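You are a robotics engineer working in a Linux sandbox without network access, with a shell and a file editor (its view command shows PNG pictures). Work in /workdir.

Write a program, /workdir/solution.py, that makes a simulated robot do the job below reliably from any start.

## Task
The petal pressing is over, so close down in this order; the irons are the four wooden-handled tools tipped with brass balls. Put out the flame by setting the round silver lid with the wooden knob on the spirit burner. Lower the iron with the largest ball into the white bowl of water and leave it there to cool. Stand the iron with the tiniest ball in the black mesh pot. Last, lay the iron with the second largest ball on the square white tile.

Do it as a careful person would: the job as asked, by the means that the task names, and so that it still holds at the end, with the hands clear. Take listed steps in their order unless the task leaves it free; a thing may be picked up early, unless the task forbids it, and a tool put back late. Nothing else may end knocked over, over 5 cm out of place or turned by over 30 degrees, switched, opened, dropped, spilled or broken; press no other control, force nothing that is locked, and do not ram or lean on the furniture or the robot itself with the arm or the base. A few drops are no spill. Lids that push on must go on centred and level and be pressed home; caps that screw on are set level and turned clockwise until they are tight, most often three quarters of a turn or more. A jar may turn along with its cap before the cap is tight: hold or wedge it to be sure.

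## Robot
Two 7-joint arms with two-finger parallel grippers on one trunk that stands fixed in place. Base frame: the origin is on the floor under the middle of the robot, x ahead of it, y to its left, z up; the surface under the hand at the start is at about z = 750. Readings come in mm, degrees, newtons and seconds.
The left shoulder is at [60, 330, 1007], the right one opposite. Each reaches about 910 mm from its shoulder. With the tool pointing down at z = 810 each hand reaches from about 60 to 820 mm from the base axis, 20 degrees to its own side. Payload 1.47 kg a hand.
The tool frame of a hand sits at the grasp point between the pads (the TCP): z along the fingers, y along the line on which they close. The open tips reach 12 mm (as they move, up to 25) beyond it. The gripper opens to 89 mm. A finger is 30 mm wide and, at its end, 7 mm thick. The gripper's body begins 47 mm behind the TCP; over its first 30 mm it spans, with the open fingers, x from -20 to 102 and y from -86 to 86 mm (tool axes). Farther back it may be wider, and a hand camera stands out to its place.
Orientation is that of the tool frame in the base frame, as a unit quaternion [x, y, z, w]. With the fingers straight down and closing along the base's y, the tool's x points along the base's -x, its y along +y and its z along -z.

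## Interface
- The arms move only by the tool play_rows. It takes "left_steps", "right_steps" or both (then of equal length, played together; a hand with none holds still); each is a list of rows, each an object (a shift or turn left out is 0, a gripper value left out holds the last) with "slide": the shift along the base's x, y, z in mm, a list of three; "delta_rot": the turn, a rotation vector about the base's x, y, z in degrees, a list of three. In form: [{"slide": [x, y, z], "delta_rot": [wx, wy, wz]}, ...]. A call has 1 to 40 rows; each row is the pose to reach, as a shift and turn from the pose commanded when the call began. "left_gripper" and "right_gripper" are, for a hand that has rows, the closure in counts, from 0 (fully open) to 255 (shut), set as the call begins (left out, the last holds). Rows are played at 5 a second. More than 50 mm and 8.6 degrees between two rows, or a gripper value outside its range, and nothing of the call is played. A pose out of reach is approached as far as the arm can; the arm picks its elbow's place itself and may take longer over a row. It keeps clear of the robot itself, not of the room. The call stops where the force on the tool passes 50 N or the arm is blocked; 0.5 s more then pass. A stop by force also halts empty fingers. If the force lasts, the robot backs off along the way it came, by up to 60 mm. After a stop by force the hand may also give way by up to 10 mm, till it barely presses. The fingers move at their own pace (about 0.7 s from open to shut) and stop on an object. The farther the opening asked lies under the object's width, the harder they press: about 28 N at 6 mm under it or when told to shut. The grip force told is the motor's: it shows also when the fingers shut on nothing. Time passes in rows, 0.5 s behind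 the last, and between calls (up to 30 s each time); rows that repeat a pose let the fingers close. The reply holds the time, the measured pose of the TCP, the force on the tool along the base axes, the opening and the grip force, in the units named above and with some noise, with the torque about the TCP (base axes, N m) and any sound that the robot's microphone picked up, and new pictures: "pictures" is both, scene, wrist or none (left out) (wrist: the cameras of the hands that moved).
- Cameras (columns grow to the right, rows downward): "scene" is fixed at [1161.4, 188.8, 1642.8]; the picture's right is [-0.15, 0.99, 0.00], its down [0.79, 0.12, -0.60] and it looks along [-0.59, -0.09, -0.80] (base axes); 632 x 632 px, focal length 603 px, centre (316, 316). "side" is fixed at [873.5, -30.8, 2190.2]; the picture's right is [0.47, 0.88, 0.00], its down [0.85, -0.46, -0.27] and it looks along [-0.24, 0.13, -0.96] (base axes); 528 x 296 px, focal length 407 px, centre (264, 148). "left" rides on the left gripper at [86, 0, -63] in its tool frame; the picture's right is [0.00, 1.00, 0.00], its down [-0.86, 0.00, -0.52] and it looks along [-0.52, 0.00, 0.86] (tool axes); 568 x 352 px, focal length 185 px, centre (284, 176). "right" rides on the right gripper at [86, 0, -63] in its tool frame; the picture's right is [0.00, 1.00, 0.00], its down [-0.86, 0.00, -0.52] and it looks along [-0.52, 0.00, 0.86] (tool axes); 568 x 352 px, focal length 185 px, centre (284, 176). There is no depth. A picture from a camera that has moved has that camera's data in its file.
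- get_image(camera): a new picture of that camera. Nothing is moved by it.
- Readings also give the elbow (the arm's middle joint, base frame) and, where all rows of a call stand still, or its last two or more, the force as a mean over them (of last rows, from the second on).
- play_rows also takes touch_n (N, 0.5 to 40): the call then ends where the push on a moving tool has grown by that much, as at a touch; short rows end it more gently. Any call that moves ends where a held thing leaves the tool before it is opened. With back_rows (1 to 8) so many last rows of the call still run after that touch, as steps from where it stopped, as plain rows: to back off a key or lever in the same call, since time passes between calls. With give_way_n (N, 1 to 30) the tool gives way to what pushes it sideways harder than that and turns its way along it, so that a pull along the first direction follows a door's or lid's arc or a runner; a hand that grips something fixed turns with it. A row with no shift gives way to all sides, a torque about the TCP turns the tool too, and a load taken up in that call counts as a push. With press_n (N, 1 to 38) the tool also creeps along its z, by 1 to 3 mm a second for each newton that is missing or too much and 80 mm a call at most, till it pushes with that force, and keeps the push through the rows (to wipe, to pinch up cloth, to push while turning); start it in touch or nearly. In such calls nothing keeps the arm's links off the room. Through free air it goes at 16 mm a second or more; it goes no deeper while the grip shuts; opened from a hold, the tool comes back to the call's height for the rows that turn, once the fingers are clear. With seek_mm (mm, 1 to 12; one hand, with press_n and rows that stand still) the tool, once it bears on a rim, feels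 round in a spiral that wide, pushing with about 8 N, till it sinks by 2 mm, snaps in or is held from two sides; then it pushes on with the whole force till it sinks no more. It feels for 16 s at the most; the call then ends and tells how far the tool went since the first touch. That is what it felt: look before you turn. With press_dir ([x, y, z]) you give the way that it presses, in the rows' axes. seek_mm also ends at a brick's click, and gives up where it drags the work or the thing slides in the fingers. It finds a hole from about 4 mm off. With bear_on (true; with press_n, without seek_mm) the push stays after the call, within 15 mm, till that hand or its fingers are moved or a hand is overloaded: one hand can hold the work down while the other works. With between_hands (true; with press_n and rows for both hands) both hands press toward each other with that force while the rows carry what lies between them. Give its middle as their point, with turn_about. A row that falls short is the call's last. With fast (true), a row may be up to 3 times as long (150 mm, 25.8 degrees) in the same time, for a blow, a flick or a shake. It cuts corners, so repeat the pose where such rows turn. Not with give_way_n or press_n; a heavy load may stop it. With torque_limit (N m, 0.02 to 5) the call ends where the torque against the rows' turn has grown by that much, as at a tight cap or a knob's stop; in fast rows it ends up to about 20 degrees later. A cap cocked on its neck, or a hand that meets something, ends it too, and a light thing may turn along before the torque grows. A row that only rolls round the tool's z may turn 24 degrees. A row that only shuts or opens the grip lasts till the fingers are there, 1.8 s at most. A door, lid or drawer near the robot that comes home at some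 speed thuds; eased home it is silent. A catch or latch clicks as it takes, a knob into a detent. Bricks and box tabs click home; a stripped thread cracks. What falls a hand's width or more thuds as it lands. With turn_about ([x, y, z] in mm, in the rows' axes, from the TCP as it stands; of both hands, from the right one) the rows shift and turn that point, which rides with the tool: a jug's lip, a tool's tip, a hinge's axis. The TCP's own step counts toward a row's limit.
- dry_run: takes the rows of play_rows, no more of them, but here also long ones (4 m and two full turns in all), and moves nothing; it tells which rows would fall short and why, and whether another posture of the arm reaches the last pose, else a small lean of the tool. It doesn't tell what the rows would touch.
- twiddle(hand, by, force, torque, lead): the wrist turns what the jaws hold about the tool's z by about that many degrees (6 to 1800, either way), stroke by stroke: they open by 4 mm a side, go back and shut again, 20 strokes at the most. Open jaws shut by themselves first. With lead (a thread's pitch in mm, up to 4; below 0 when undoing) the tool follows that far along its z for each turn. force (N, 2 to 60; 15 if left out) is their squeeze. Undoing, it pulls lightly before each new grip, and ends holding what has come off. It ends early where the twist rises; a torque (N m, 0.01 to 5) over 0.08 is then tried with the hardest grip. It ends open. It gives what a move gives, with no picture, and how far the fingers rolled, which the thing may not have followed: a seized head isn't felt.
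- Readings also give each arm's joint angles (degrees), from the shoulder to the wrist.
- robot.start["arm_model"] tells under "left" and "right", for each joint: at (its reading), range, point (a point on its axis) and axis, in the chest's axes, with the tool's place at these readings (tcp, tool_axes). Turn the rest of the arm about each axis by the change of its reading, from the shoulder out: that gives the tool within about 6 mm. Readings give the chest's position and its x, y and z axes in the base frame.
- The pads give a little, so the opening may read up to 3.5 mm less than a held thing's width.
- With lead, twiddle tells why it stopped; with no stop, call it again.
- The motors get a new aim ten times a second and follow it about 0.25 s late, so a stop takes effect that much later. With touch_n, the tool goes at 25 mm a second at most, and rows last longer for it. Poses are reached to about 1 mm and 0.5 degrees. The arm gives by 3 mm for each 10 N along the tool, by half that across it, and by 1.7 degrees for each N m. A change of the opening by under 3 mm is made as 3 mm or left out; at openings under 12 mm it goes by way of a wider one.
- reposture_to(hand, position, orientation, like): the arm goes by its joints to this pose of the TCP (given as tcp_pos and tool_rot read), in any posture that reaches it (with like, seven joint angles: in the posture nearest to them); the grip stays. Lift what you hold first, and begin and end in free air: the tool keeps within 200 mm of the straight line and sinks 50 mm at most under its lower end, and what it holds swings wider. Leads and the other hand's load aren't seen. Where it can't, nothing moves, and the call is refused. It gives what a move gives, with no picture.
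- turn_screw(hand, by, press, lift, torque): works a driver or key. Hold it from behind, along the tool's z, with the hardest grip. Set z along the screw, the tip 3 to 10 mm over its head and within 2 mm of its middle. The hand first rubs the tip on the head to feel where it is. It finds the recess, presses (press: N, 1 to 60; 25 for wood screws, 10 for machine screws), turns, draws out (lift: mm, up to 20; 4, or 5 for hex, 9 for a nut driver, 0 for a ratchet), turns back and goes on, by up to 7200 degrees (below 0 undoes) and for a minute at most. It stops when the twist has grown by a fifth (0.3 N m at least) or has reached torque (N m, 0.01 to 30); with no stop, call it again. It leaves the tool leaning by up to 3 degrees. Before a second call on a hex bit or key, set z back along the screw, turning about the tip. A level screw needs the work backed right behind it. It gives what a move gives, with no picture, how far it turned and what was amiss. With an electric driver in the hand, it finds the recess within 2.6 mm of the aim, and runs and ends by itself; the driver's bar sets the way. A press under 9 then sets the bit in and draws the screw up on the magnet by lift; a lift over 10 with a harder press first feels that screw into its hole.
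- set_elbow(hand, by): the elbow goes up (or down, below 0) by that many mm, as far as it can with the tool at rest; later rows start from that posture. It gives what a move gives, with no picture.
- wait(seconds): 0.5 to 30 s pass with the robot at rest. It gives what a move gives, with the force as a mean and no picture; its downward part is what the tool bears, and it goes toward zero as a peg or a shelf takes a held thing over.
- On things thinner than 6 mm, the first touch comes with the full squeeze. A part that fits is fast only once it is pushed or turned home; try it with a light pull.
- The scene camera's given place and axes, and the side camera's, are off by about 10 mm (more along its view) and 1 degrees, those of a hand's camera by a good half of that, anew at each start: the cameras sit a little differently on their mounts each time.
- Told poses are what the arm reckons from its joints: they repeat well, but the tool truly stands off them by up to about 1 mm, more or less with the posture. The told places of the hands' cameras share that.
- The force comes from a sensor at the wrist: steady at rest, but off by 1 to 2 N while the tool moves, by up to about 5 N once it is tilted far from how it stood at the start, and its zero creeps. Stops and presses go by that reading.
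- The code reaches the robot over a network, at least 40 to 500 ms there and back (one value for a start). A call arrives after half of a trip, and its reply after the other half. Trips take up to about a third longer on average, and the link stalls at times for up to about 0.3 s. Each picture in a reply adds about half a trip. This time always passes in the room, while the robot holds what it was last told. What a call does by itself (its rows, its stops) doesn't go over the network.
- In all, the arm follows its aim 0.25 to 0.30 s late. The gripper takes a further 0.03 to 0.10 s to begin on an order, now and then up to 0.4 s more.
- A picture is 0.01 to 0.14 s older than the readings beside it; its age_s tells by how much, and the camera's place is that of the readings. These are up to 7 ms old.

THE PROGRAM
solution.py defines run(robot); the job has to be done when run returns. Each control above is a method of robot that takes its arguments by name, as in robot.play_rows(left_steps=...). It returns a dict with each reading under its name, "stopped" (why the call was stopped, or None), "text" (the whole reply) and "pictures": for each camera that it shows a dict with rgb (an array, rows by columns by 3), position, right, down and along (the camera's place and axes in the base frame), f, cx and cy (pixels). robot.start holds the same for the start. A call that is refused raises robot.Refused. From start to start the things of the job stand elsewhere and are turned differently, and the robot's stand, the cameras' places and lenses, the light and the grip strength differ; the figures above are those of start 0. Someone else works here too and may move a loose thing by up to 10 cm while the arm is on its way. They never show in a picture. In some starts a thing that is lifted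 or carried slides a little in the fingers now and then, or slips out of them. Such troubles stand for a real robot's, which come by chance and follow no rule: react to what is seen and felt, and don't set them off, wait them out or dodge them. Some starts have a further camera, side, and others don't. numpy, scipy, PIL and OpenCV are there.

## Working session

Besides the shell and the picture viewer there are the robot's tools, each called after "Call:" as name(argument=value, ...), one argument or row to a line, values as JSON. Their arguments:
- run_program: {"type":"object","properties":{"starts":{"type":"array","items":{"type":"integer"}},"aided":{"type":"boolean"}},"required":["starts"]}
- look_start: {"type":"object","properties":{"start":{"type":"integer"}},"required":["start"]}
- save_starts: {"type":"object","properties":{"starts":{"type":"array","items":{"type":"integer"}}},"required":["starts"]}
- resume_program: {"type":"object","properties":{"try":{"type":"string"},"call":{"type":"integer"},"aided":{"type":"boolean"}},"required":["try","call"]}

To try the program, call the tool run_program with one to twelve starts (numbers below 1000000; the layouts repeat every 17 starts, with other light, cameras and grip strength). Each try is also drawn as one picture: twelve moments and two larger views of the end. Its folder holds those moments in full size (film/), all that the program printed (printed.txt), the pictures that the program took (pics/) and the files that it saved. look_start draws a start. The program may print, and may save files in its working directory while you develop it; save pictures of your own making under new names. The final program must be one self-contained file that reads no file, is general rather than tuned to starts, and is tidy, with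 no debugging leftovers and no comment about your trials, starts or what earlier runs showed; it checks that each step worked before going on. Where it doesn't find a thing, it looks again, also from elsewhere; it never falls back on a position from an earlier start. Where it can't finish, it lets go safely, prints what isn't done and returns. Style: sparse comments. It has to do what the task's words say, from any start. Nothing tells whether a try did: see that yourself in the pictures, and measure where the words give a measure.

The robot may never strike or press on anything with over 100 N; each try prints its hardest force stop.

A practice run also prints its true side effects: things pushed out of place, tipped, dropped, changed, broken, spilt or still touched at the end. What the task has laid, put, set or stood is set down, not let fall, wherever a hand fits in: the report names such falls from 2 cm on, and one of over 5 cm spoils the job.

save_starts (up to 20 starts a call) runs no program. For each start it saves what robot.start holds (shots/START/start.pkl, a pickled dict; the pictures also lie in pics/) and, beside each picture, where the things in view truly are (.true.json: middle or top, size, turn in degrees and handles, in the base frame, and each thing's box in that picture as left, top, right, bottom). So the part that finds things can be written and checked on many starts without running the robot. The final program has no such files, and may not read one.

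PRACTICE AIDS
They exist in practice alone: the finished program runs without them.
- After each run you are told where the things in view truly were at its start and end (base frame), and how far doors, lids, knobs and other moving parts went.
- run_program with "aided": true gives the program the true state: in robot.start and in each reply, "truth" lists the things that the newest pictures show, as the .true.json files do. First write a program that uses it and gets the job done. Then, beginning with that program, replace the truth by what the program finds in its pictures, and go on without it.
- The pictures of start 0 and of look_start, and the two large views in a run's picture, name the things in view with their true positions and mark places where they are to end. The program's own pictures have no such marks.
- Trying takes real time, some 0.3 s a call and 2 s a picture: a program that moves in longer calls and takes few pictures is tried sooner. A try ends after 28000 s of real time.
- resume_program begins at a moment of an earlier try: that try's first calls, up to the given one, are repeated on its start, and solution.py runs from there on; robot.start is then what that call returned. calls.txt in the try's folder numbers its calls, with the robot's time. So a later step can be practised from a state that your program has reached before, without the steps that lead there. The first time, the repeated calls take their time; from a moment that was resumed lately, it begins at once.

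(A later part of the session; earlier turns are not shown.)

View /workdir/v/sc0.png

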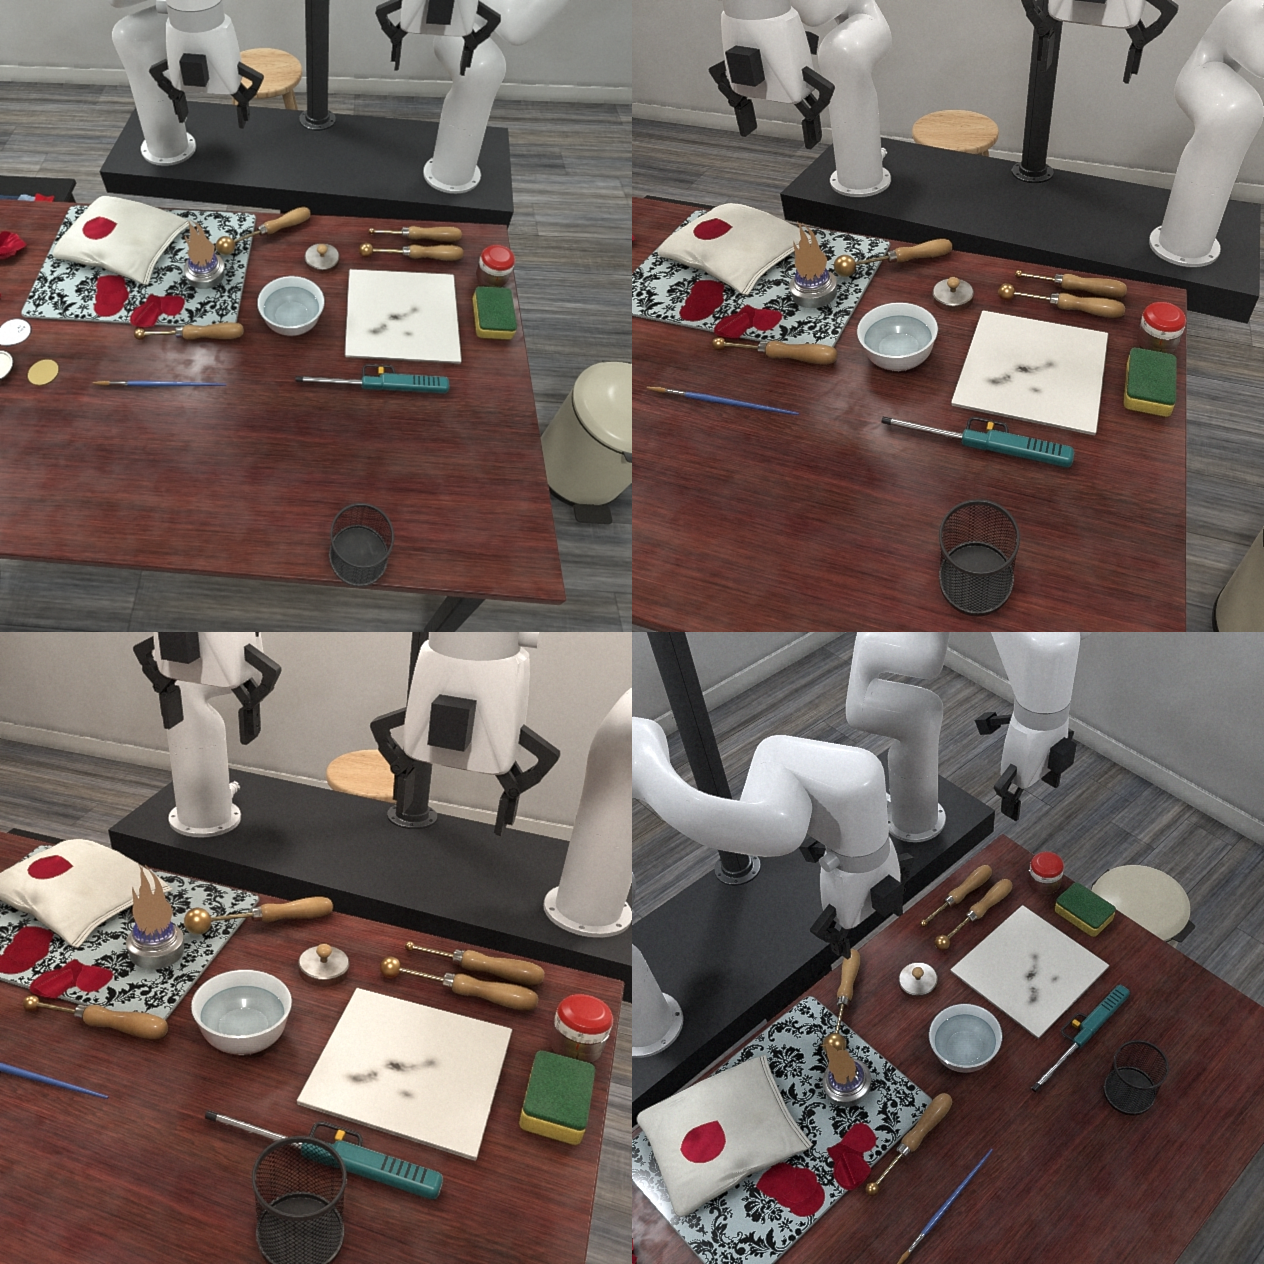

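View /workdir/v/sc4.png

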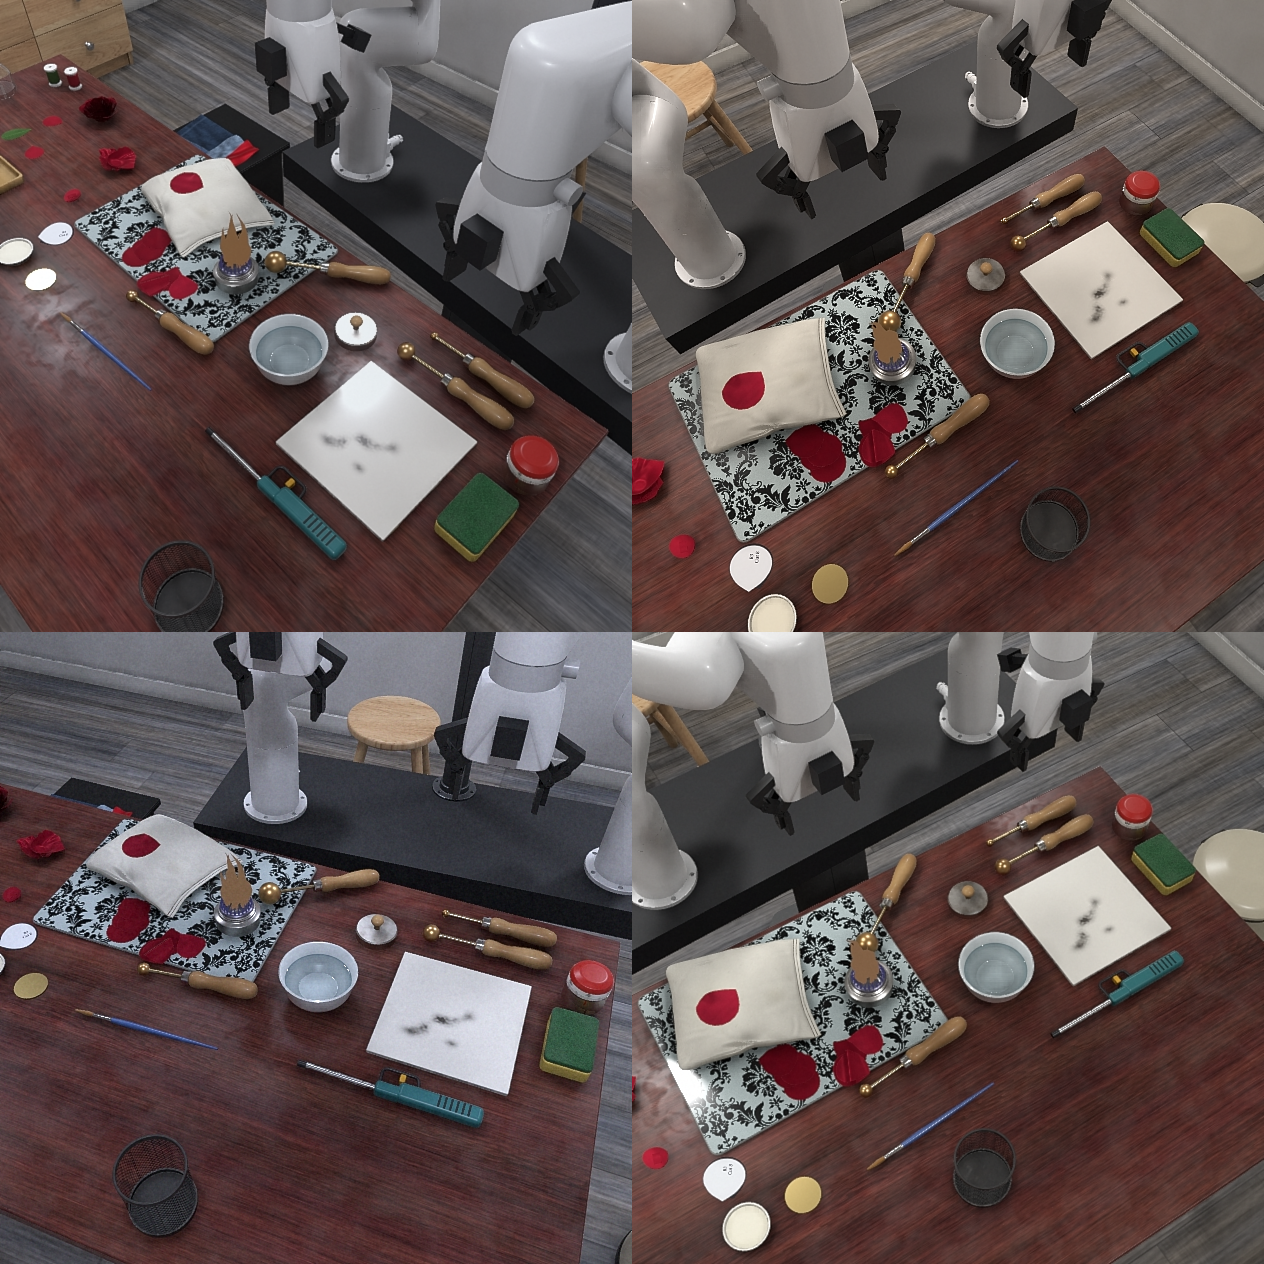

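View /workdir/v/sc8.png

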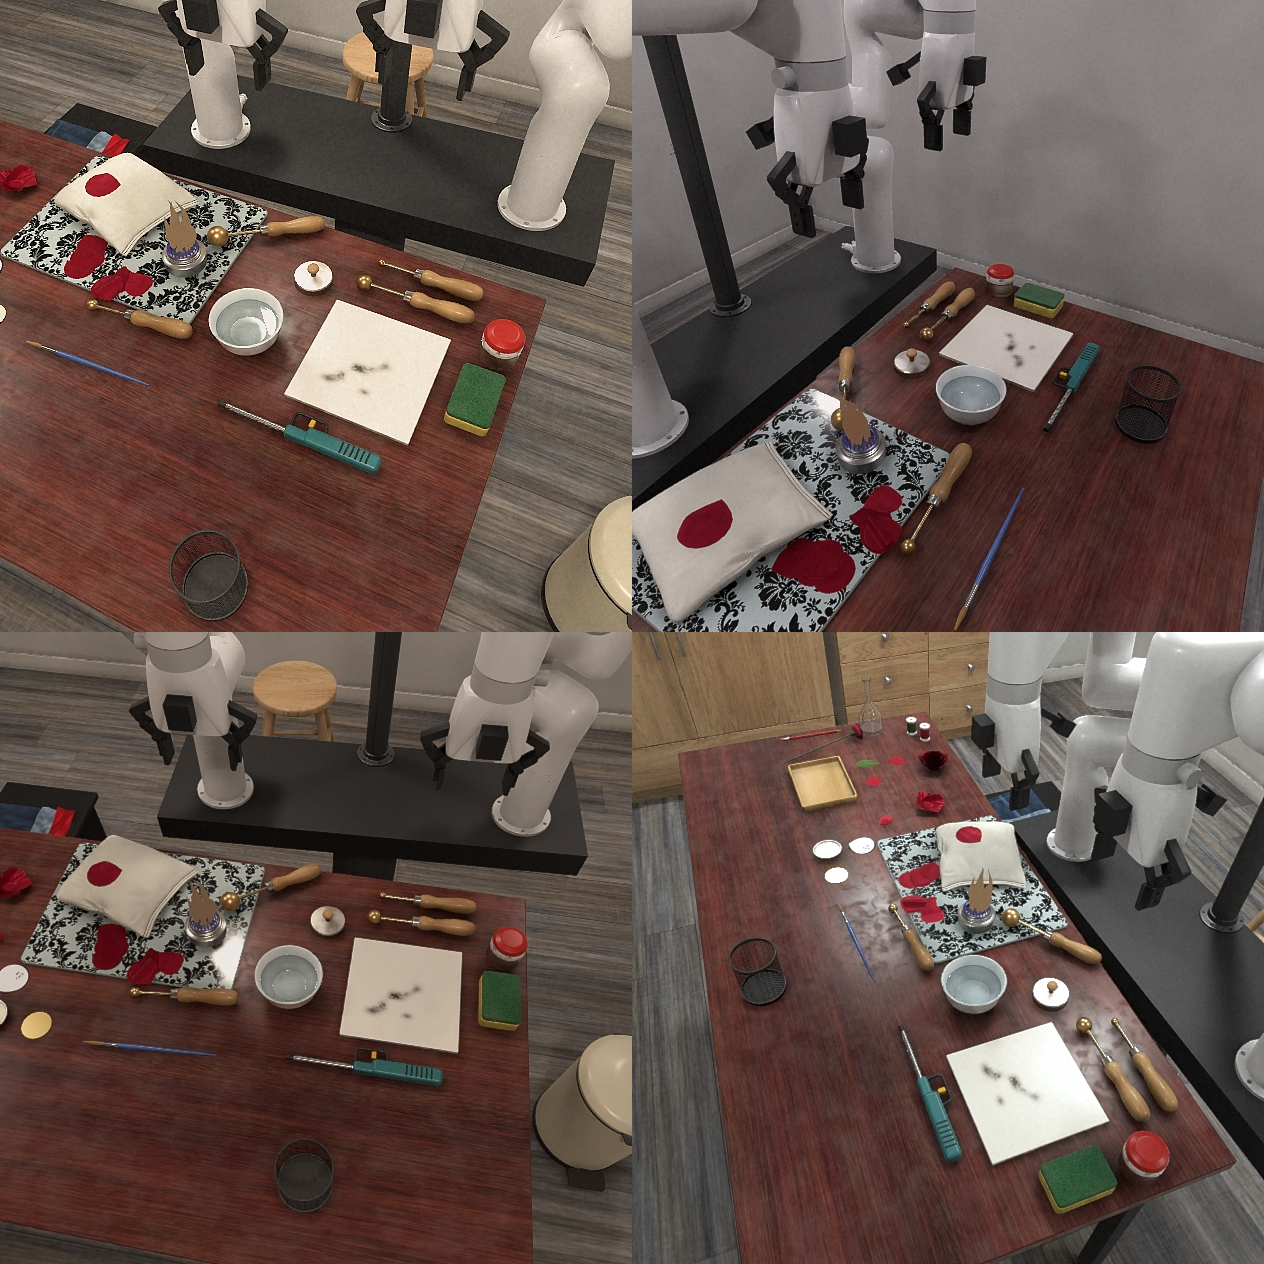

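View /workdir/v/sc12.png

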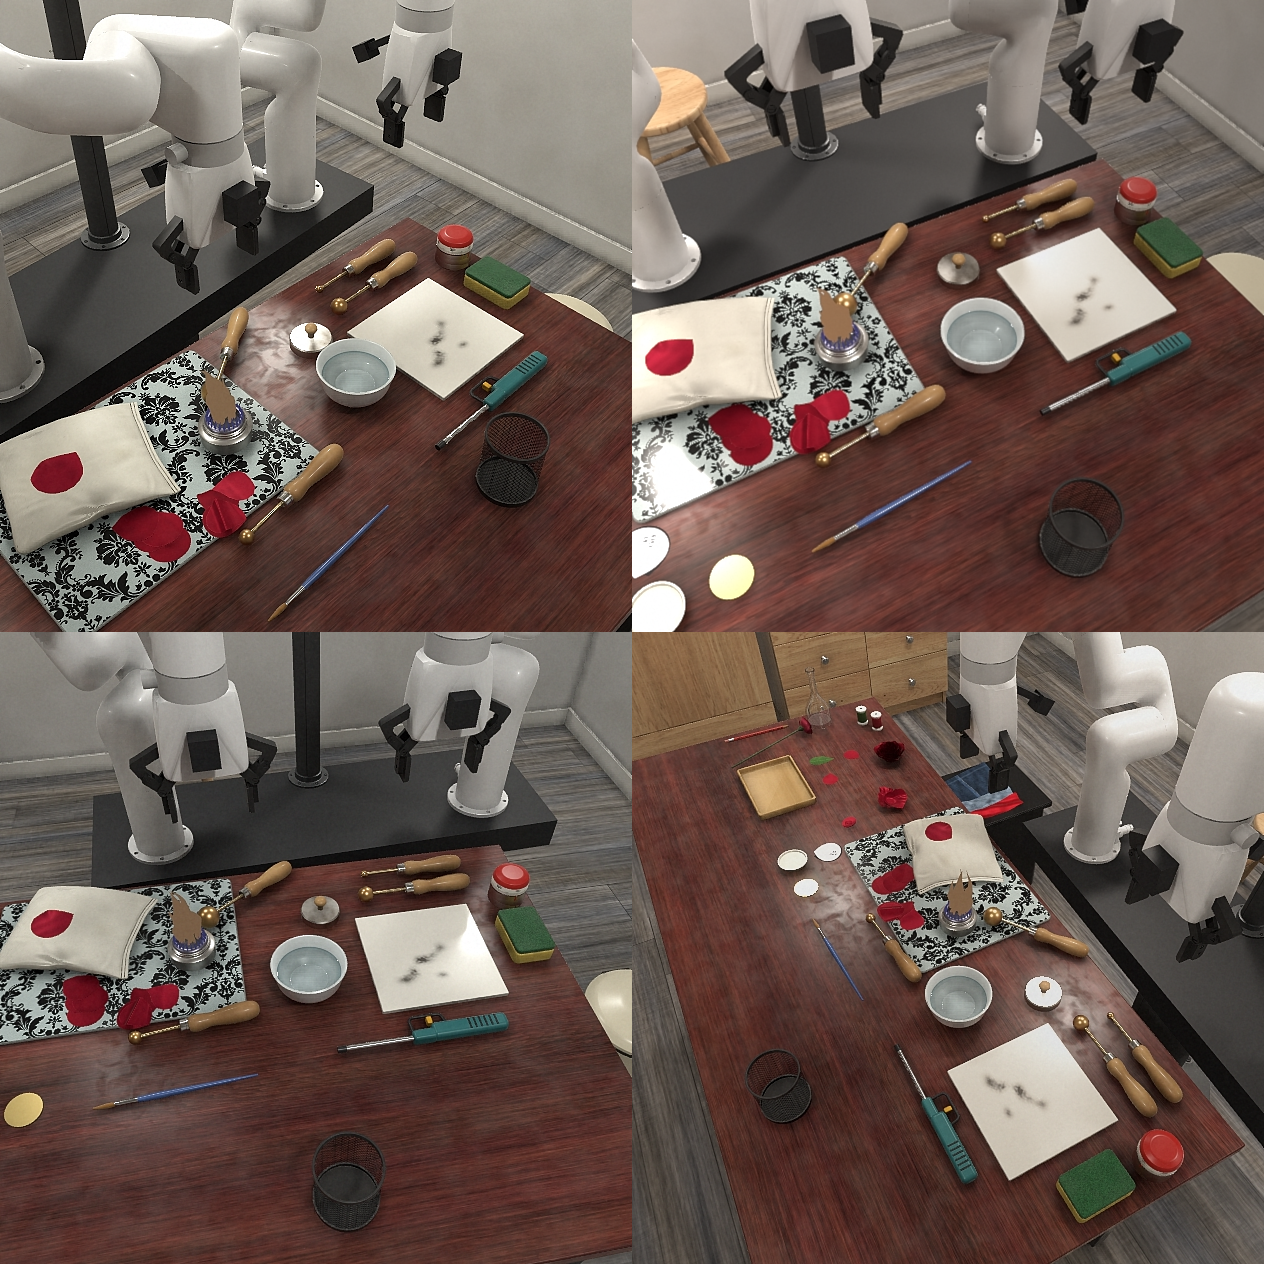

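```bash
cd /workdir; cat > base_explore.py <<'E'
import numpy as np, pickle
from scipy.spatial.transform import Rotation as Rot
def unit(v): v=np.asarray(v,float); return v/np.linalg.norm(v)
def frame(z,x):
    z=unit(z); x=unit(np.asarray(x,float)-z*np.dot(x,z)); return np.column_stack([x,np.cross(z,x),z])
def down(yaw,tilt=0):
    a=np.radians(yaw); h=np.array([np.cos(a),np.sin(a),0]); t=np.radians(tilt)
    return frame(h*np.sin(t)-np.array([0,0,1])*np.cos(t),h*np.cos(t)+np.array([0,0,1])*np.sin(t))
class B:
    def __init__(s,robot):
        s.r=robot; s.last=dict(robot.start); s.T={}; s.upd(robot.start)
    def upd(s,o):
        s.last.update(o)
        for t in o.get('truth',[]) or []:
            if isinstance(t,dict): s.T[t['name']]=t
        return o
    def pose(s,h): return np.array(s.last[h+'_tcp_pos']),Rot.from_quat(s.last[h+'_tool_rot']).as_matrix()
    def move(s,h,p,R=None,step=35,ang=7,grip=None,hold=0,**k):
        p0,R0=s.pose(h)
        if R is None: R=R0
        d=np.asarray(p,float)-p0; w=Rot.from_matrix(R@R0.T).as_rotvec(degrees=True)
        n=int(min(40,max(1,np.ceil(max(np.linalg.norm(d)/step,np.linalg.norm(w)/ang)))))
        rows=[{'slide':(d*i/n).tolist(),'delta_rot':(w*i/n).tolist()} for i in range(1,n+1)]
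        rows+=[rows[-1]]*hold
        k[h+'_steps']=rows
        if grip is not None: k[h+'_gripper']=grip
        o=s.upd(s.r.play_rows(**k))
        print(h,'t',o['t'],'->',np.round(p),'at',o[h+'_tcp_pos'],'F',o[h+'_force'],'M',o[h+'_ft_torque'],'gap',o[h+'_finger_gap'],o[h+'_grasp_force'],'q',o[h+'_joint angles'],o['stopped'])
        return o
    def grip(s,h,g,**k): return s.move(h,s.pose(h)[0],grip=g,hold=3,**k)
    def aim(s,h,target,dist,yaw,tilt,**k):
        R=down(yaw,tilt); cam=np.asarray(target,float)-R@np.array([-0.5165,0,0.8563])*dist
        return s.move(h,cam-R@np.array([86,0,-63.]),R,hold=1,**k)
E
cat base_explore.py > solution.py; cat >> solution.py <<'E'
def run(robot):
    b=B(robot)
    print(robot.start.keys()); print(str(robot.start['truth'])[:300])
    T=dict(b.T); c=lambda n:np.array(T[n]['centre'])
    for g in (40,80,120,160,200,240,255,0):
        o=b.grip('right',g,pictures='wrist' if g in(120,255) else 'none')
    print(o['text'])
    print(robot.dry_run(right_steps=[{'slide':[600,0,0]}]))
    b.move('left',[300,380,1100])
    b.aim('right',c('snuffer lid'),190,180,0,pictures='wrist')
    b.aim('right',c('large ball iron')+[30,-30,0],230,150,10,pictures='wrist')
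    b.aim('right',c('spirit burner'),300,150,10,pictures='wrist')
    b.aim('right',c('water bowl'),230,150,10,pictures='wrist')
    b.move('right',[350,-300,1100])
    b.aim('left',(c('tiny ball iron')+c('medium ball iron'))/2,200,180,-20,pictures='wrist')
    b.aim('left',(c('tiny ball iron')+c('medium ball iron'))/2,200,270,0,pictures='wrist')
    b.aim('left',c('pen pot'),300,200,-25,pictures='both')
E
```

```text
(no output)
```

Call:
run_program(
  starts=[2],
  aided=true,
)

```text
start 2: the program ran to its end; ended at 38 s after 18 calls; force stops 0; side effects: none; picture: runs/002_start2/film.png
truly, at the start (base frame, mm): snuffer lid middle [355.0, 32.0, 769.0], turned 93.0 degrees; spirit burner middle [424.0, -186.0, 776.0], turned 113.0 degrees; large ball iron middle [303.0, -92.0, 770.0], turned 131.0 degrees; water bowl middle [508.0, -5.0, 778.0], turned 93.0 degrees; tiny ball iron middle [270.0, 210.0, 763.0], turned 92.0 degrees; pen pot middle [717.0, 169.0, 799.0], turned 20.0 degrees; medium ball iron middle [323.0, 204.0, 764.0], turned 94.0 degrees; ceramic tile top [472.0, 193.0, 758.0], turned 93.0 degrees; ceramic tile middle [472.0, 193.0, 754.0], turned 93.0 degrees; dial middle [357.0, 363.0, 798.0], turned to 0.0 degrees (shut 0.0, open 355.0); sponge middle [459.0, 358.0, 766.0]; kitchen timer middle [357.0, 363.0, 767.0], turned 93.0 degrees; lighter trigger middle [605.0, 162.0, 760.0], slid to -0.0 (shut 0.0, open 8.0); long lighter middle [614.0, 148.0, 760.0], turned 93.0 degrees; silk petal middle [504.0, -229.0, 757.0], its own corners [[525.0, -242.0, 758.0], [527.0, -216.0, 757.0], [486.0, -212.0, 757.0], [489.0, -258.0, 760.0]], 100% lying open; small ball iron middle [565.0, -183.0, 763.0], turned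 98.0 degrees
truly, at the end (base frame, mm): snuffer lid middle [355.0, 32.0, 769.0], turned 93.0 degrees; spirit burner middle [424.0, -186.0, 776.0], turned 113.0 degrees; large ball iron middle [303.0, -92.0, 770.0], turned 131.0 degrees; water bowl middle [508.0, -5.0, 778.0], turned 93.0 degrees; tiny ball iron middle [270.0, 210.0, 763.0], turned 92.0 degrees; pen pot middle [717.0, 169.0, 799.0], turned 20.0 degrees; medium ball iron middle [323.0, 204.0, 764.0], turned 94.0 degrees; ceramic tile top [472.0, 193.0, 758.0], turned 93.0 degrees; lighter trigger middle [605.0, 162.0, 760.0], slid to -0.0 (shut 0.0, open 8.0); long lighter middle [614.0, 148.0, 760.0], turned 93.0 degrees; ceramic tile middle [472.0, 193.0, 754.0], turned 93.0 degrees; silk petal middle [366.0, -408.0, 798.0], its own corners [[389.0, -426.0, 797.0], [386.0, -384.0, 799.0], [351.0, -373.0, 801.0], [349.0, -438.0, 797.0]], 100% lying open; sponge middle [459.0, 358.0, 766.0]; pressing cushion middle [350.0, -382.0, 775.0]; glass board middle [403.0, -311.0, 753.0], turned 93.0 degrees; dial middle [357.0, 363.0, 798.0], turned to 0.0 degrees (shut 0.0, open 355.0)
truly, parts that move: dial turns from 0 (shut) to 355 (open) degrees: 0 at the start, 0 to 0 on the way, 0 at the end; lighter trigger slides from 0 (shut) to 8 (open) mm: -0 at the start, -0 to -0 on the way, -0 at the end
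.0, 326.0, 753.0], [505.0, 330.0, 753.0], [502.0, 390.0, 753.0]], 'top_z': 782.0}, {'name': 'kitchen timer', 'centre': [357.0, 363.0, 767.0], 'size': [62.0, 62.0, 34.0], 'yaw': 93.0, 'tilt': 0, 'foot_top_z': [750.0, 784.0]}, {'name': 'lighter trigger', 'centre': [605.0, 162.0, 760.0], 'moves': 'slides', 'axis': [-0.05, 1.0, 0.0], 'now': -0.0, 'shut_open': [0.0, 8.0]}, {'name': 'long lighter', 'centre': [614.0, 148.0, 760.0], 'size': [255.0, 47.0, 20.0], 'yaw': 93.0, 'tilt': 0, 'foot_top_z': [750.0, 770.0]}, {'name': 'silk petal', 'centre': [504.0, -229.0, 757.0], 'corners': [[486.0, -212.0, 757.0], [489.0, -258.0, 760.0], [527.0, -240.0, 758.0], [521.0, -211.0, 757.0]], 'top_z': 760.0, 'own_corners': [[525.0, -242.0, 758.0], [527.0, -216.0, 757.0], [486.0, -212.0, 757.0], [489.0, -258.0, 760.0]], 'lies_open': 1.0}, {'name': 'small ball iron', 'centre': [565.0, -183.0, 763.0], 'size': [194.0, 29.0, 29.0], 'yaw': 98.0, 'tilt': 2, 'foot_top_z': [745.0, 781.0]}], 'pictures': {}}
left t 16.2 -> [ 300  380 1100] at [299.4, 380.6, 1099.9] F [-0.2, -0.4, 0.3] M [0.06, -0.02, 0.0] gap 88.9 0.1 q [68.9, -69.8, -33.5, 127.9, -34.6, 113.7, -139.6] None
right t 18.7 -> [343.  32. 869.] at [343.3, 32.3, 869.0] F [-0.4, -0.3, 0.0] M [0.04, -0.06, -0.01] gap 88.9 0.0 q [57.2, 5.7, -5.3, 127.5, 0.6, 46.9, -128.4] None
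right t 20.8 -> [ 325. -117.  908.] at [325.1, -117.2, 907.8] F [-0.2, 0.0, 0.0] M [0.01, -0.02, -0.01] gap 88.9 0.0 q [49.4, -18.2, -15.4, 144.7, 5.2, 57.2, -118.2] None
right t 22.6 -> [ 394. -169.  979.] at [394.6, -169.6, 978.4] F [-0.6, 0.1, 0.3] M [-0.03, -0.1, -0.01] gap 88.9 0.1 q [44.8, -15.6, -21.9, 129.4, 2.6, 71.1, -127.2] None
right t 24.8 -> [500.  -0. 916.] at [499.9, -0.3, 915.5] F [-0.4, 0.2, 0.3] M [-0.05, -0.08, -0.01] gap 88.9 0.1 q [47.0, 21.7, -16.0, 97.5, 16.0, 66.9, -124.8] None
right t 27.7 -> [ 350 -300 1100] at [349.4, -300.3, 1099.7] F [-0.4, -0.1, 0.1] M [0.02, -0.06, -0.01] gap 88.9 0.0 q [37.6, -33.1, -25.3, 120.9, -6.4, 96.3, -133.2] None
left t 30.4 -> [243. 207. 859.] at [242.2, 206.8, 858.8] F [-0.2, -0.2, 0.0] M [0.03, -0.02, 0.0] gap 88.9 0.1 q [84.0, -86.1, -45.7, 181.2, -66.0, 83.8, -93.1] None
left t 34.2 -> [296. 190. 872.] at [297.2, 189.9, 872.6] F [-0.3, -0.3, 0.3] M [0.05, -0.05, -0.01] gap 88.9 0.1 q [88.5, -56.1, -57.3, 158.9, -48.4, 68.9, -20.5] None
left t 37.3 -> [581. 120. 946.] at [581.6, 119.8, 945.1] F [0.0, -0.2, 0.1] M [0.03, 0.0, 0.0] gap 88.9 0.2 q [137.0, -42.2, -92.7, 112.3, -71.3, 69.7, -90.6] None
```

```bash
cd /workdir; ls runs/002_start2 runs/002_start2/pics runs/002_start2/film; cut -c1-260 runs/002_start2/printed.txt | sed -n 1,32p | grep -v '^left_\|^chest\|^right_' ; cat runs/002_start2/calls.txt | head -5; grep -o "^{'stopped.\{600\}" runs/002_start2/printed.txt
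```

```text
runs/002_start2:
calls.txt
film
film.png
pics
printed.txt
solution.py

runs/002_start2/film:
00_0s.png
01_5s.png
02_5s.png
03_10s.png
04_16s.png
05_23s.png
06_23s.png
07_28s.png
08_34s.png
09_37s.png
10_37s.png
11_38s.png

runs/002_start2/pics:
000_left.json
000_left.png
000_right.json
000_right.png
000_scene.json
000_scene.png
000_side.json
000_side.png
003_right.json
003_right.png
009_right.json
009_right.png
014_right.json
014_right.png
015_right.json
015_right.png
016_right.json
016_right.png
018_right.json
018_right.png
021_left.json
021_left.png
022_left.json
022_left.png
024_left.json
024_left.png
024_scene.json
024_scene.png
dict_keys(['stopped', 'text', 't', 'left_tcp_pos', 'left_tool_rot', 'left_force', 'left_ft_torque', 'left_finger_gap', 'left_grasp_force', 'left_joint angles', 'left_elbow', 'right_tcp_pos', 'right_tool_rot', 'right_force', 'right_ft_torque', 'right_finger_gap
[{'name': 'snuffer lid', 'centre': [355.0, 32.0, 769.0], 'size': [69.0, 67.0, 38.0], 'yaw': 93.0, 'tilt': 0, 'foot_top_z': [750.0, 788.0]}, {'name': 'spirit burner', 'centre': [424.0, -186.0, 776.0], 'size': [77.0, 77.0, 39.0], 'yaw': 113.0, 'tilt': 0, 'foot_t
right t 1.6 -> [ 379.  -97. 1080.] at [379.0, -97.0, 1080.3] F [-0.1, -0.2, -0.1] M [0.02, -0.01, 0.0] gap 74.9 0.1 q [52.5, -16.7, -13.8, 114.9, -4.0, 81.3, -140.1] None
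right t 3.3 -> [ 379.  -97. 1080.] at [379.0, -97.0, 1080.3] F [0.1, 0.1, -0.1] M [-0.01, 0.01, 0.0] gap 60.9 0.1 q [52.5, -16.7, -13.8, 114.9, -4.0, 81.3, -140.1] None
right t 5.0 -> [ 379.  -97. 1080.] at [379.0, -97.0, 1080.3] F [-0.1, 0.2, 0.0] M [-0.03, -0.01, 0.0] gap 46.9 0.0 q [52.5, -16.7, -13.8, 114.9, -4.0, 81.3, -140.1] None
right t 6.8 -> [ 379.  -97. 1080.] at [379.0, -97.0, 1080.3] F [-0.1, 0.0, -0.1] M [0.0, -0.01, 0.0] gap 32.9 0.0 q [52.5, -16.7, -13.8, 114.9, -4.0, 81.3, -140.1] None
right t 8.4 -> [ 379.  -97. 1080.] at [379.0, -97.0, 1080.3] F [0.0, -0.2, 0.0] M [0.03, 0.0, 0.0] gap 18.9 0.1 q [52.5, -16.7, -13.8, 114.9, -4.0, 81.3, -140.1] None
right t 10.1 -> [ 379.  -97. 1080.] at [379.0, -97.0, 1080.3] F [0.1, 0.0, 0.0] M [0.0, 0.02, 0.0] gap 5.9 0.2 q [52.5, -16.7, -13.8, 114.9, -4.0, 81.3, -140.1] None
right t 11.8 -> [ 379.  -97. 1080.] at [379.0, -97.0, 1080.3] F [0.1, -0.1, 0.0] M [0.01, 0.02, 0.0] gap 0.0 22.1 q [52.5, -16.7, -13.8, 114.9, -4.0, 81.3, -140.1] None
right t 13.9 -> [ 379.  -97. 1080.] at [379.0, -97.0, 1080.3] F [0.0, -0.1, 0.1] M [0.02, 0.0, 0.0] gap 88.9 0.1 q [52.5, -16.7, -13.8, 114.9, -4.0, 81.3, -140.1] None
t: 13.9
right joints allow a turn about the tool's z of: [330.0, -40.0]
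1 1.6 s play_rows
2 3.3 s play_rows
3 5.0 s play_rows
4 6.8 s play_rows
5 8.4 s play_rows
{'stopped': None, 'text': 'right hand would fall short: row 1 (row 1: the arm is stretched; short by 322.0 mm and 0.0 degrees; no clear posture reaches the last pose from here)', 'right hand would fall short': 'row 1 (row 1: the arm is stretched; short by 322.0 mm and 0.0 degrees; no clear posture reaches the last pose from here)', 'truth': [{'name': 'snuffer lid', 'centre': [355.0, 32.0, 769.0], 'size': [69.0, 67.0, 38.0], 'yaw': 93.0, 'tilt': 0, 'foot_top_z': [750.0, 788.0]}, {'name': 'spirit burner', 'centre': [424.0, -186.0, 776.0], 'size': [77.0, 77.0, 39.0], 'yaw': 113.0, 'tilt': 0, 'foot_top_z':
```

```bash
cd /workdir; cat > mont.py <<'E'
import sys
from PIL import Image
def mont(out,files,cols=2,scale=1.0):
    ims=[Image.open(f).convert('RGB') if isinstance(f,str) else Image.fromarray(f) for f in files]
    ims=[i.resize((int(i.width*scale),int(i.height*scale)),Image.LANCZOS) for i in ims]
    w=max(i.width for i in ims);h=max(i.height for i in ims)
    m=Image.new('RGB',(w*cols,h*((len(ims)+cols-1)//cols)))
    for k,i in enumerate(ims): m.paste(i,(k%cols*w,k//cols*h))
    m.save(out)
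if __name__=='__main__': mont(sys.argv[1],sys.argv[4:],int(sys.argv[2]),float(sys.argv[3]))
E
cd runs/002_start2/pics; python3 ../../../mont.py /workdir/v/a.png 2 1.25 009_right.png 014_right.png 015_right.png 016_right.png 018_right.png 021_left.png 022_left.png 024_left.png
```

```text
(no output)
```

View /workdir/v/a.png

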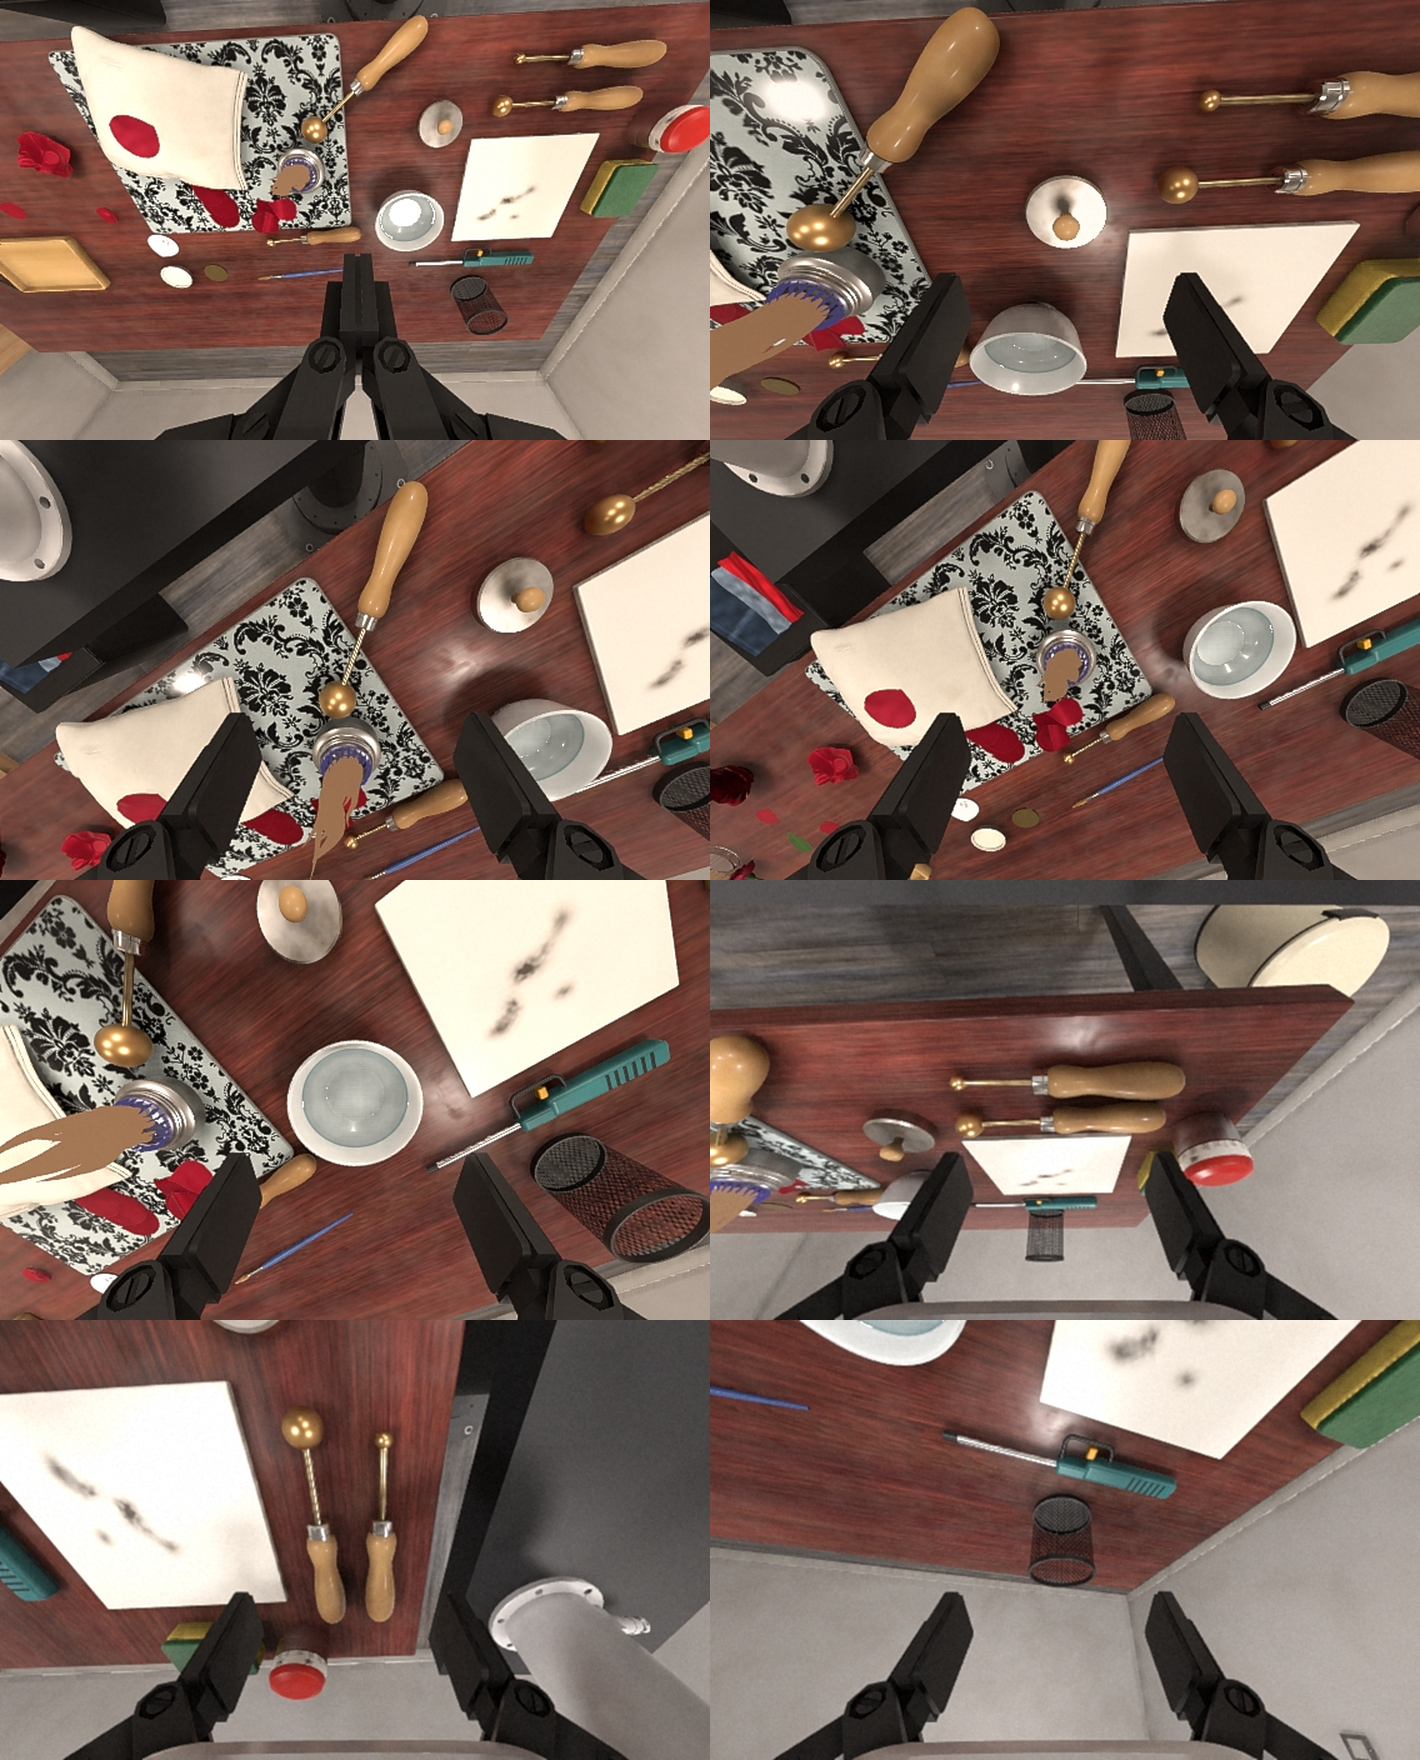

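```bash
cd /workdir; cat > kin0.py <<'E'
import numpy as np,pickle
from base_explore import *
def rod(a,t):
    K=np.array([[0,-a[2],a[1]],[a[2],0,-a[0]],[-a[1],a[0],0]]); return np.eye(3)+np.sin(t)*K+(1-np.cos(t))*K@K
class Kin:
    def __init__(s,start,h):
        m=start['arm_model'][h]; C=np.array(start['chest axes']).T; o=np.array(start['chest position'])
        s.q0=np.array(m['at']); s.lim=np.array(m['range']); s.P=np.array(m['point'])@C.T+o; s.A=np.array([unit(a) for a in m['axis']])@C.T
        s.p=C@m['tcp']+o; s.R=C@np.array(m['tool_axes']).T
    def fk(s,q):
        R=np.eye(3);t=np.zeros(3);P=[];A=[]
        for i in range(7):
            P.append(R@s.P[i]+t);A.append(R@s.A[i])
            r=rod(s.A[i],np.radians(q[i]-s.q0[i])); t=t+R@(s.P[i]-r@s.P[i]); R=R@r
        return R@s.p+t,R@s.R,np.array(P),np.array(A)
    def ik(s,p,R,q,n=60):
        q=np.array(q,float)
        for _ in range(n):
            p1,R1,P,A=s.fk(q); e=np.r_[p-p1,200*Rot.from_matrix(R@R1.T).as_rotvec()]
            if np.linalg.norm(e)<.5: break
            J=np.vstack([np.cross(A,p1-P).T,200*A.T]); d=np.degrees(J.T@np.linalg.solve(J@J.T+100*np.eye(6),e))
            q=np.clip(q+d*min(1,15/np.abs(d).max()),s.lim[:,0]+3,s.lim[:,1]-3)
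        return q,np.linalg.norm(e)
if __name__=='__main__':
    np.set_printoptions(precision=1,suppress=True,linewidth=160)
    st=pickle.load(open('shots/2/start.pkl','rb'))
    K={h:Kin(st,h) for h in('left','right')}
    print(K['left'].fk([84.0,-86.1,-45.7,181.2,-66.0,83.8,-93.1])[:3])
    print(K['right'].fk([47.0,21.7,-16.0,97.5,16.0,66.9,-124.8])[0])
    for h in K:
        p,R,P,A=K[h].fk(np.zeros(7)); print(h,p,R,P,A,sep='\n')
    for s in range(17):
        st=pickle.load(open(f'shots/{s}/start.pkl','rb')); print(s,st['left_joint angles'],st['right_joint angles'])
E
python3 kin0.py
```

```text
(array([242.5, 206.9, 858.9]), array([[-0.9, -0. ,  0.3],
       [-0. ,  1. ,  0. ],
       [-0.3, -0. , -0.9]]), array([[  60. ,  330. , 1007. ],
       [  60. ,  330. , 1007. ],
       [  29.6,  620.8, 1026.9],
       [  67.3,  622.1, 1063.5],
       [ 153.4,  282.6, 1089.1],
       [ 153.4,  282.6, 1089.1],
       [ 190.8,  206.8,  999.4]]))
[500.3  -0.7 915.8]
left
[ -41.   330.  1889.4]
[[-1. -0. -0.]
 [ 0. -1. -0.]
 [-0. -0.  1.]]
[[  60.   330.  1007. ]
 [  60.   330.  1007. ]
 [  60.   330.  1300. ]
 [ 112.5  330.  1300. ]
 [  35.   330.  1642.5]
 [  35.   330.  1642.5]
 [ -41.   330.  1739.6]]
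[[ 0.  0. -1.]
 [ 0.  1.  0.]
 [ 0.  0. -1.]
 [ 0.  1.  0.]
 [ 0. -0. -1.]
 [ 0.  1.  0.]
 [ 0.  0. -1.]]
right
[ -41.1 -329.9 1889.1]
[[-1. -0. -0.]
 [ 0. -1. -0.]
 [-0. -0.  1.]]
[[  59.8 -330.  1007. ]
 [  59.8 -330.  1007. ]
 [  59.7 -330.1 1300. ]
 [ 112.3 -330.  1300. ]
 [  34.9 -330.  1642.4]
 [  34.9 -330.  1642.4]
 [ -41.1 -330.  1739.4]]
[[ 0.  0.  1.]
 [ 0.  1.  0.]
 [-0. -0.  1.]
 [ 0.  1.  0.]
 [ 0. -0.  1.]
 [ 0.  1. -0.]
 [-0. -0.  1.]]
0 [64.9, -42.4, -24.3, 117.6, -16.5, 101.7, -137.0] [51.5, -16.2, -12.9, 115.9, -3.7, 80.0, -140.1]
1 [63.2, -22.9, -23.2, 104.5, -8.8, 96.6, -139.3] [91.6, -33.3, -59.4, 113.9, -28.3, 85.3, -140.5]
2 [95.0, -39.1, -54.0, 117.8, -30.7, 88.0, -130.7] [52.5, -16.7, -13.8, 114.9, -4.0, 81.3, -140.1]
3 [64.7, -38.4, -36.7, 125.0, -21.8, 87.7, -144.6] [45.1, -14.8, -6.9, 115.0, -1.8, 79.6, -141.3]
4 [43.9, -26.3, -21.9, 124.4, -9.7, 80.3, -154.2] [55.8, -22.9, -18.4, 120.3, -7.2, 81.6, -140.1]
5 [55.9, -26.6, -18.9, 115.5, -8.3, 89.9, -141.2] [59.3, -27.4, -21.4, 117.2, -9.7, 88.5, -139.7]
6 [56.6, -15.7, -17.0, 114.7, -4.6, 80.4, -138.9] [60.2, -37.7, -22.9, 121.5, -13.8, 94.0, -139.2]
7 [74.2, -24.9, -42.2, 116.2, -16.6, 83.0, -143.2] [58.0, -24.2, -20.0, 115.2, -8.1, 87.7, -140.0]
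8 [65.7, -25.0, -25.0, 106.0, -10.4, 96.8, -138.4] [49.7, -16.3, -11.6, 107.3, -3.2, 88.7, -141.4]
9 [69.3, -23.5, -27.4, 106.4, -10.6, 94.7, -137.0] [61.1, -27.7, -22.5, 114.5, -10.2, 91.3, -139.3]
10 [48.0, -24.0, -12.9, 119.6, -5.3, 83.8, -143.2] [84.8, -44.5, -43.9, 115.4, -29.4, 98.6, -134.4]
11 [47.7, -25.2, -13.0, 109.9, -5.6, 94.7, -144.6] [57.5, -23.0, -19.4, 116.2, -7.5, 85.7, -139.9]
12 [73.2, -27.9, -41.4, 117.1, -18.2, 84.8, -142.8] [89.5, -34.4, -51.5, 117.7, -26.3, 85.9, -134.6]
13 [46.0, -29.3, -24.2, 125.2, -11.7, 82.1, -153.7] [53.3, -17.4, -15.1, 103.5, -4.5, 93.3, -141.3]
14 [48.4, -13.7, -9.3, 115.7, -2.2, 77.7, -140.2] [64.5, -31.1, -36.8, 123.9, -18.2, 82.2, -145.6]
15 [64.3, -26.1, -24.3, 111.7, -10.5, 92.2, -138.2] [86.7, -42.9, -45.5, 114.9, -29.3, 97.1, -133.9]
16 [93.6, -48.3, -57.8, 114.2, -39.3, 95.1, -137.2] [61.6, -25.5, -22.9, 118.0, -9.7, 85.8, -138.6]
```

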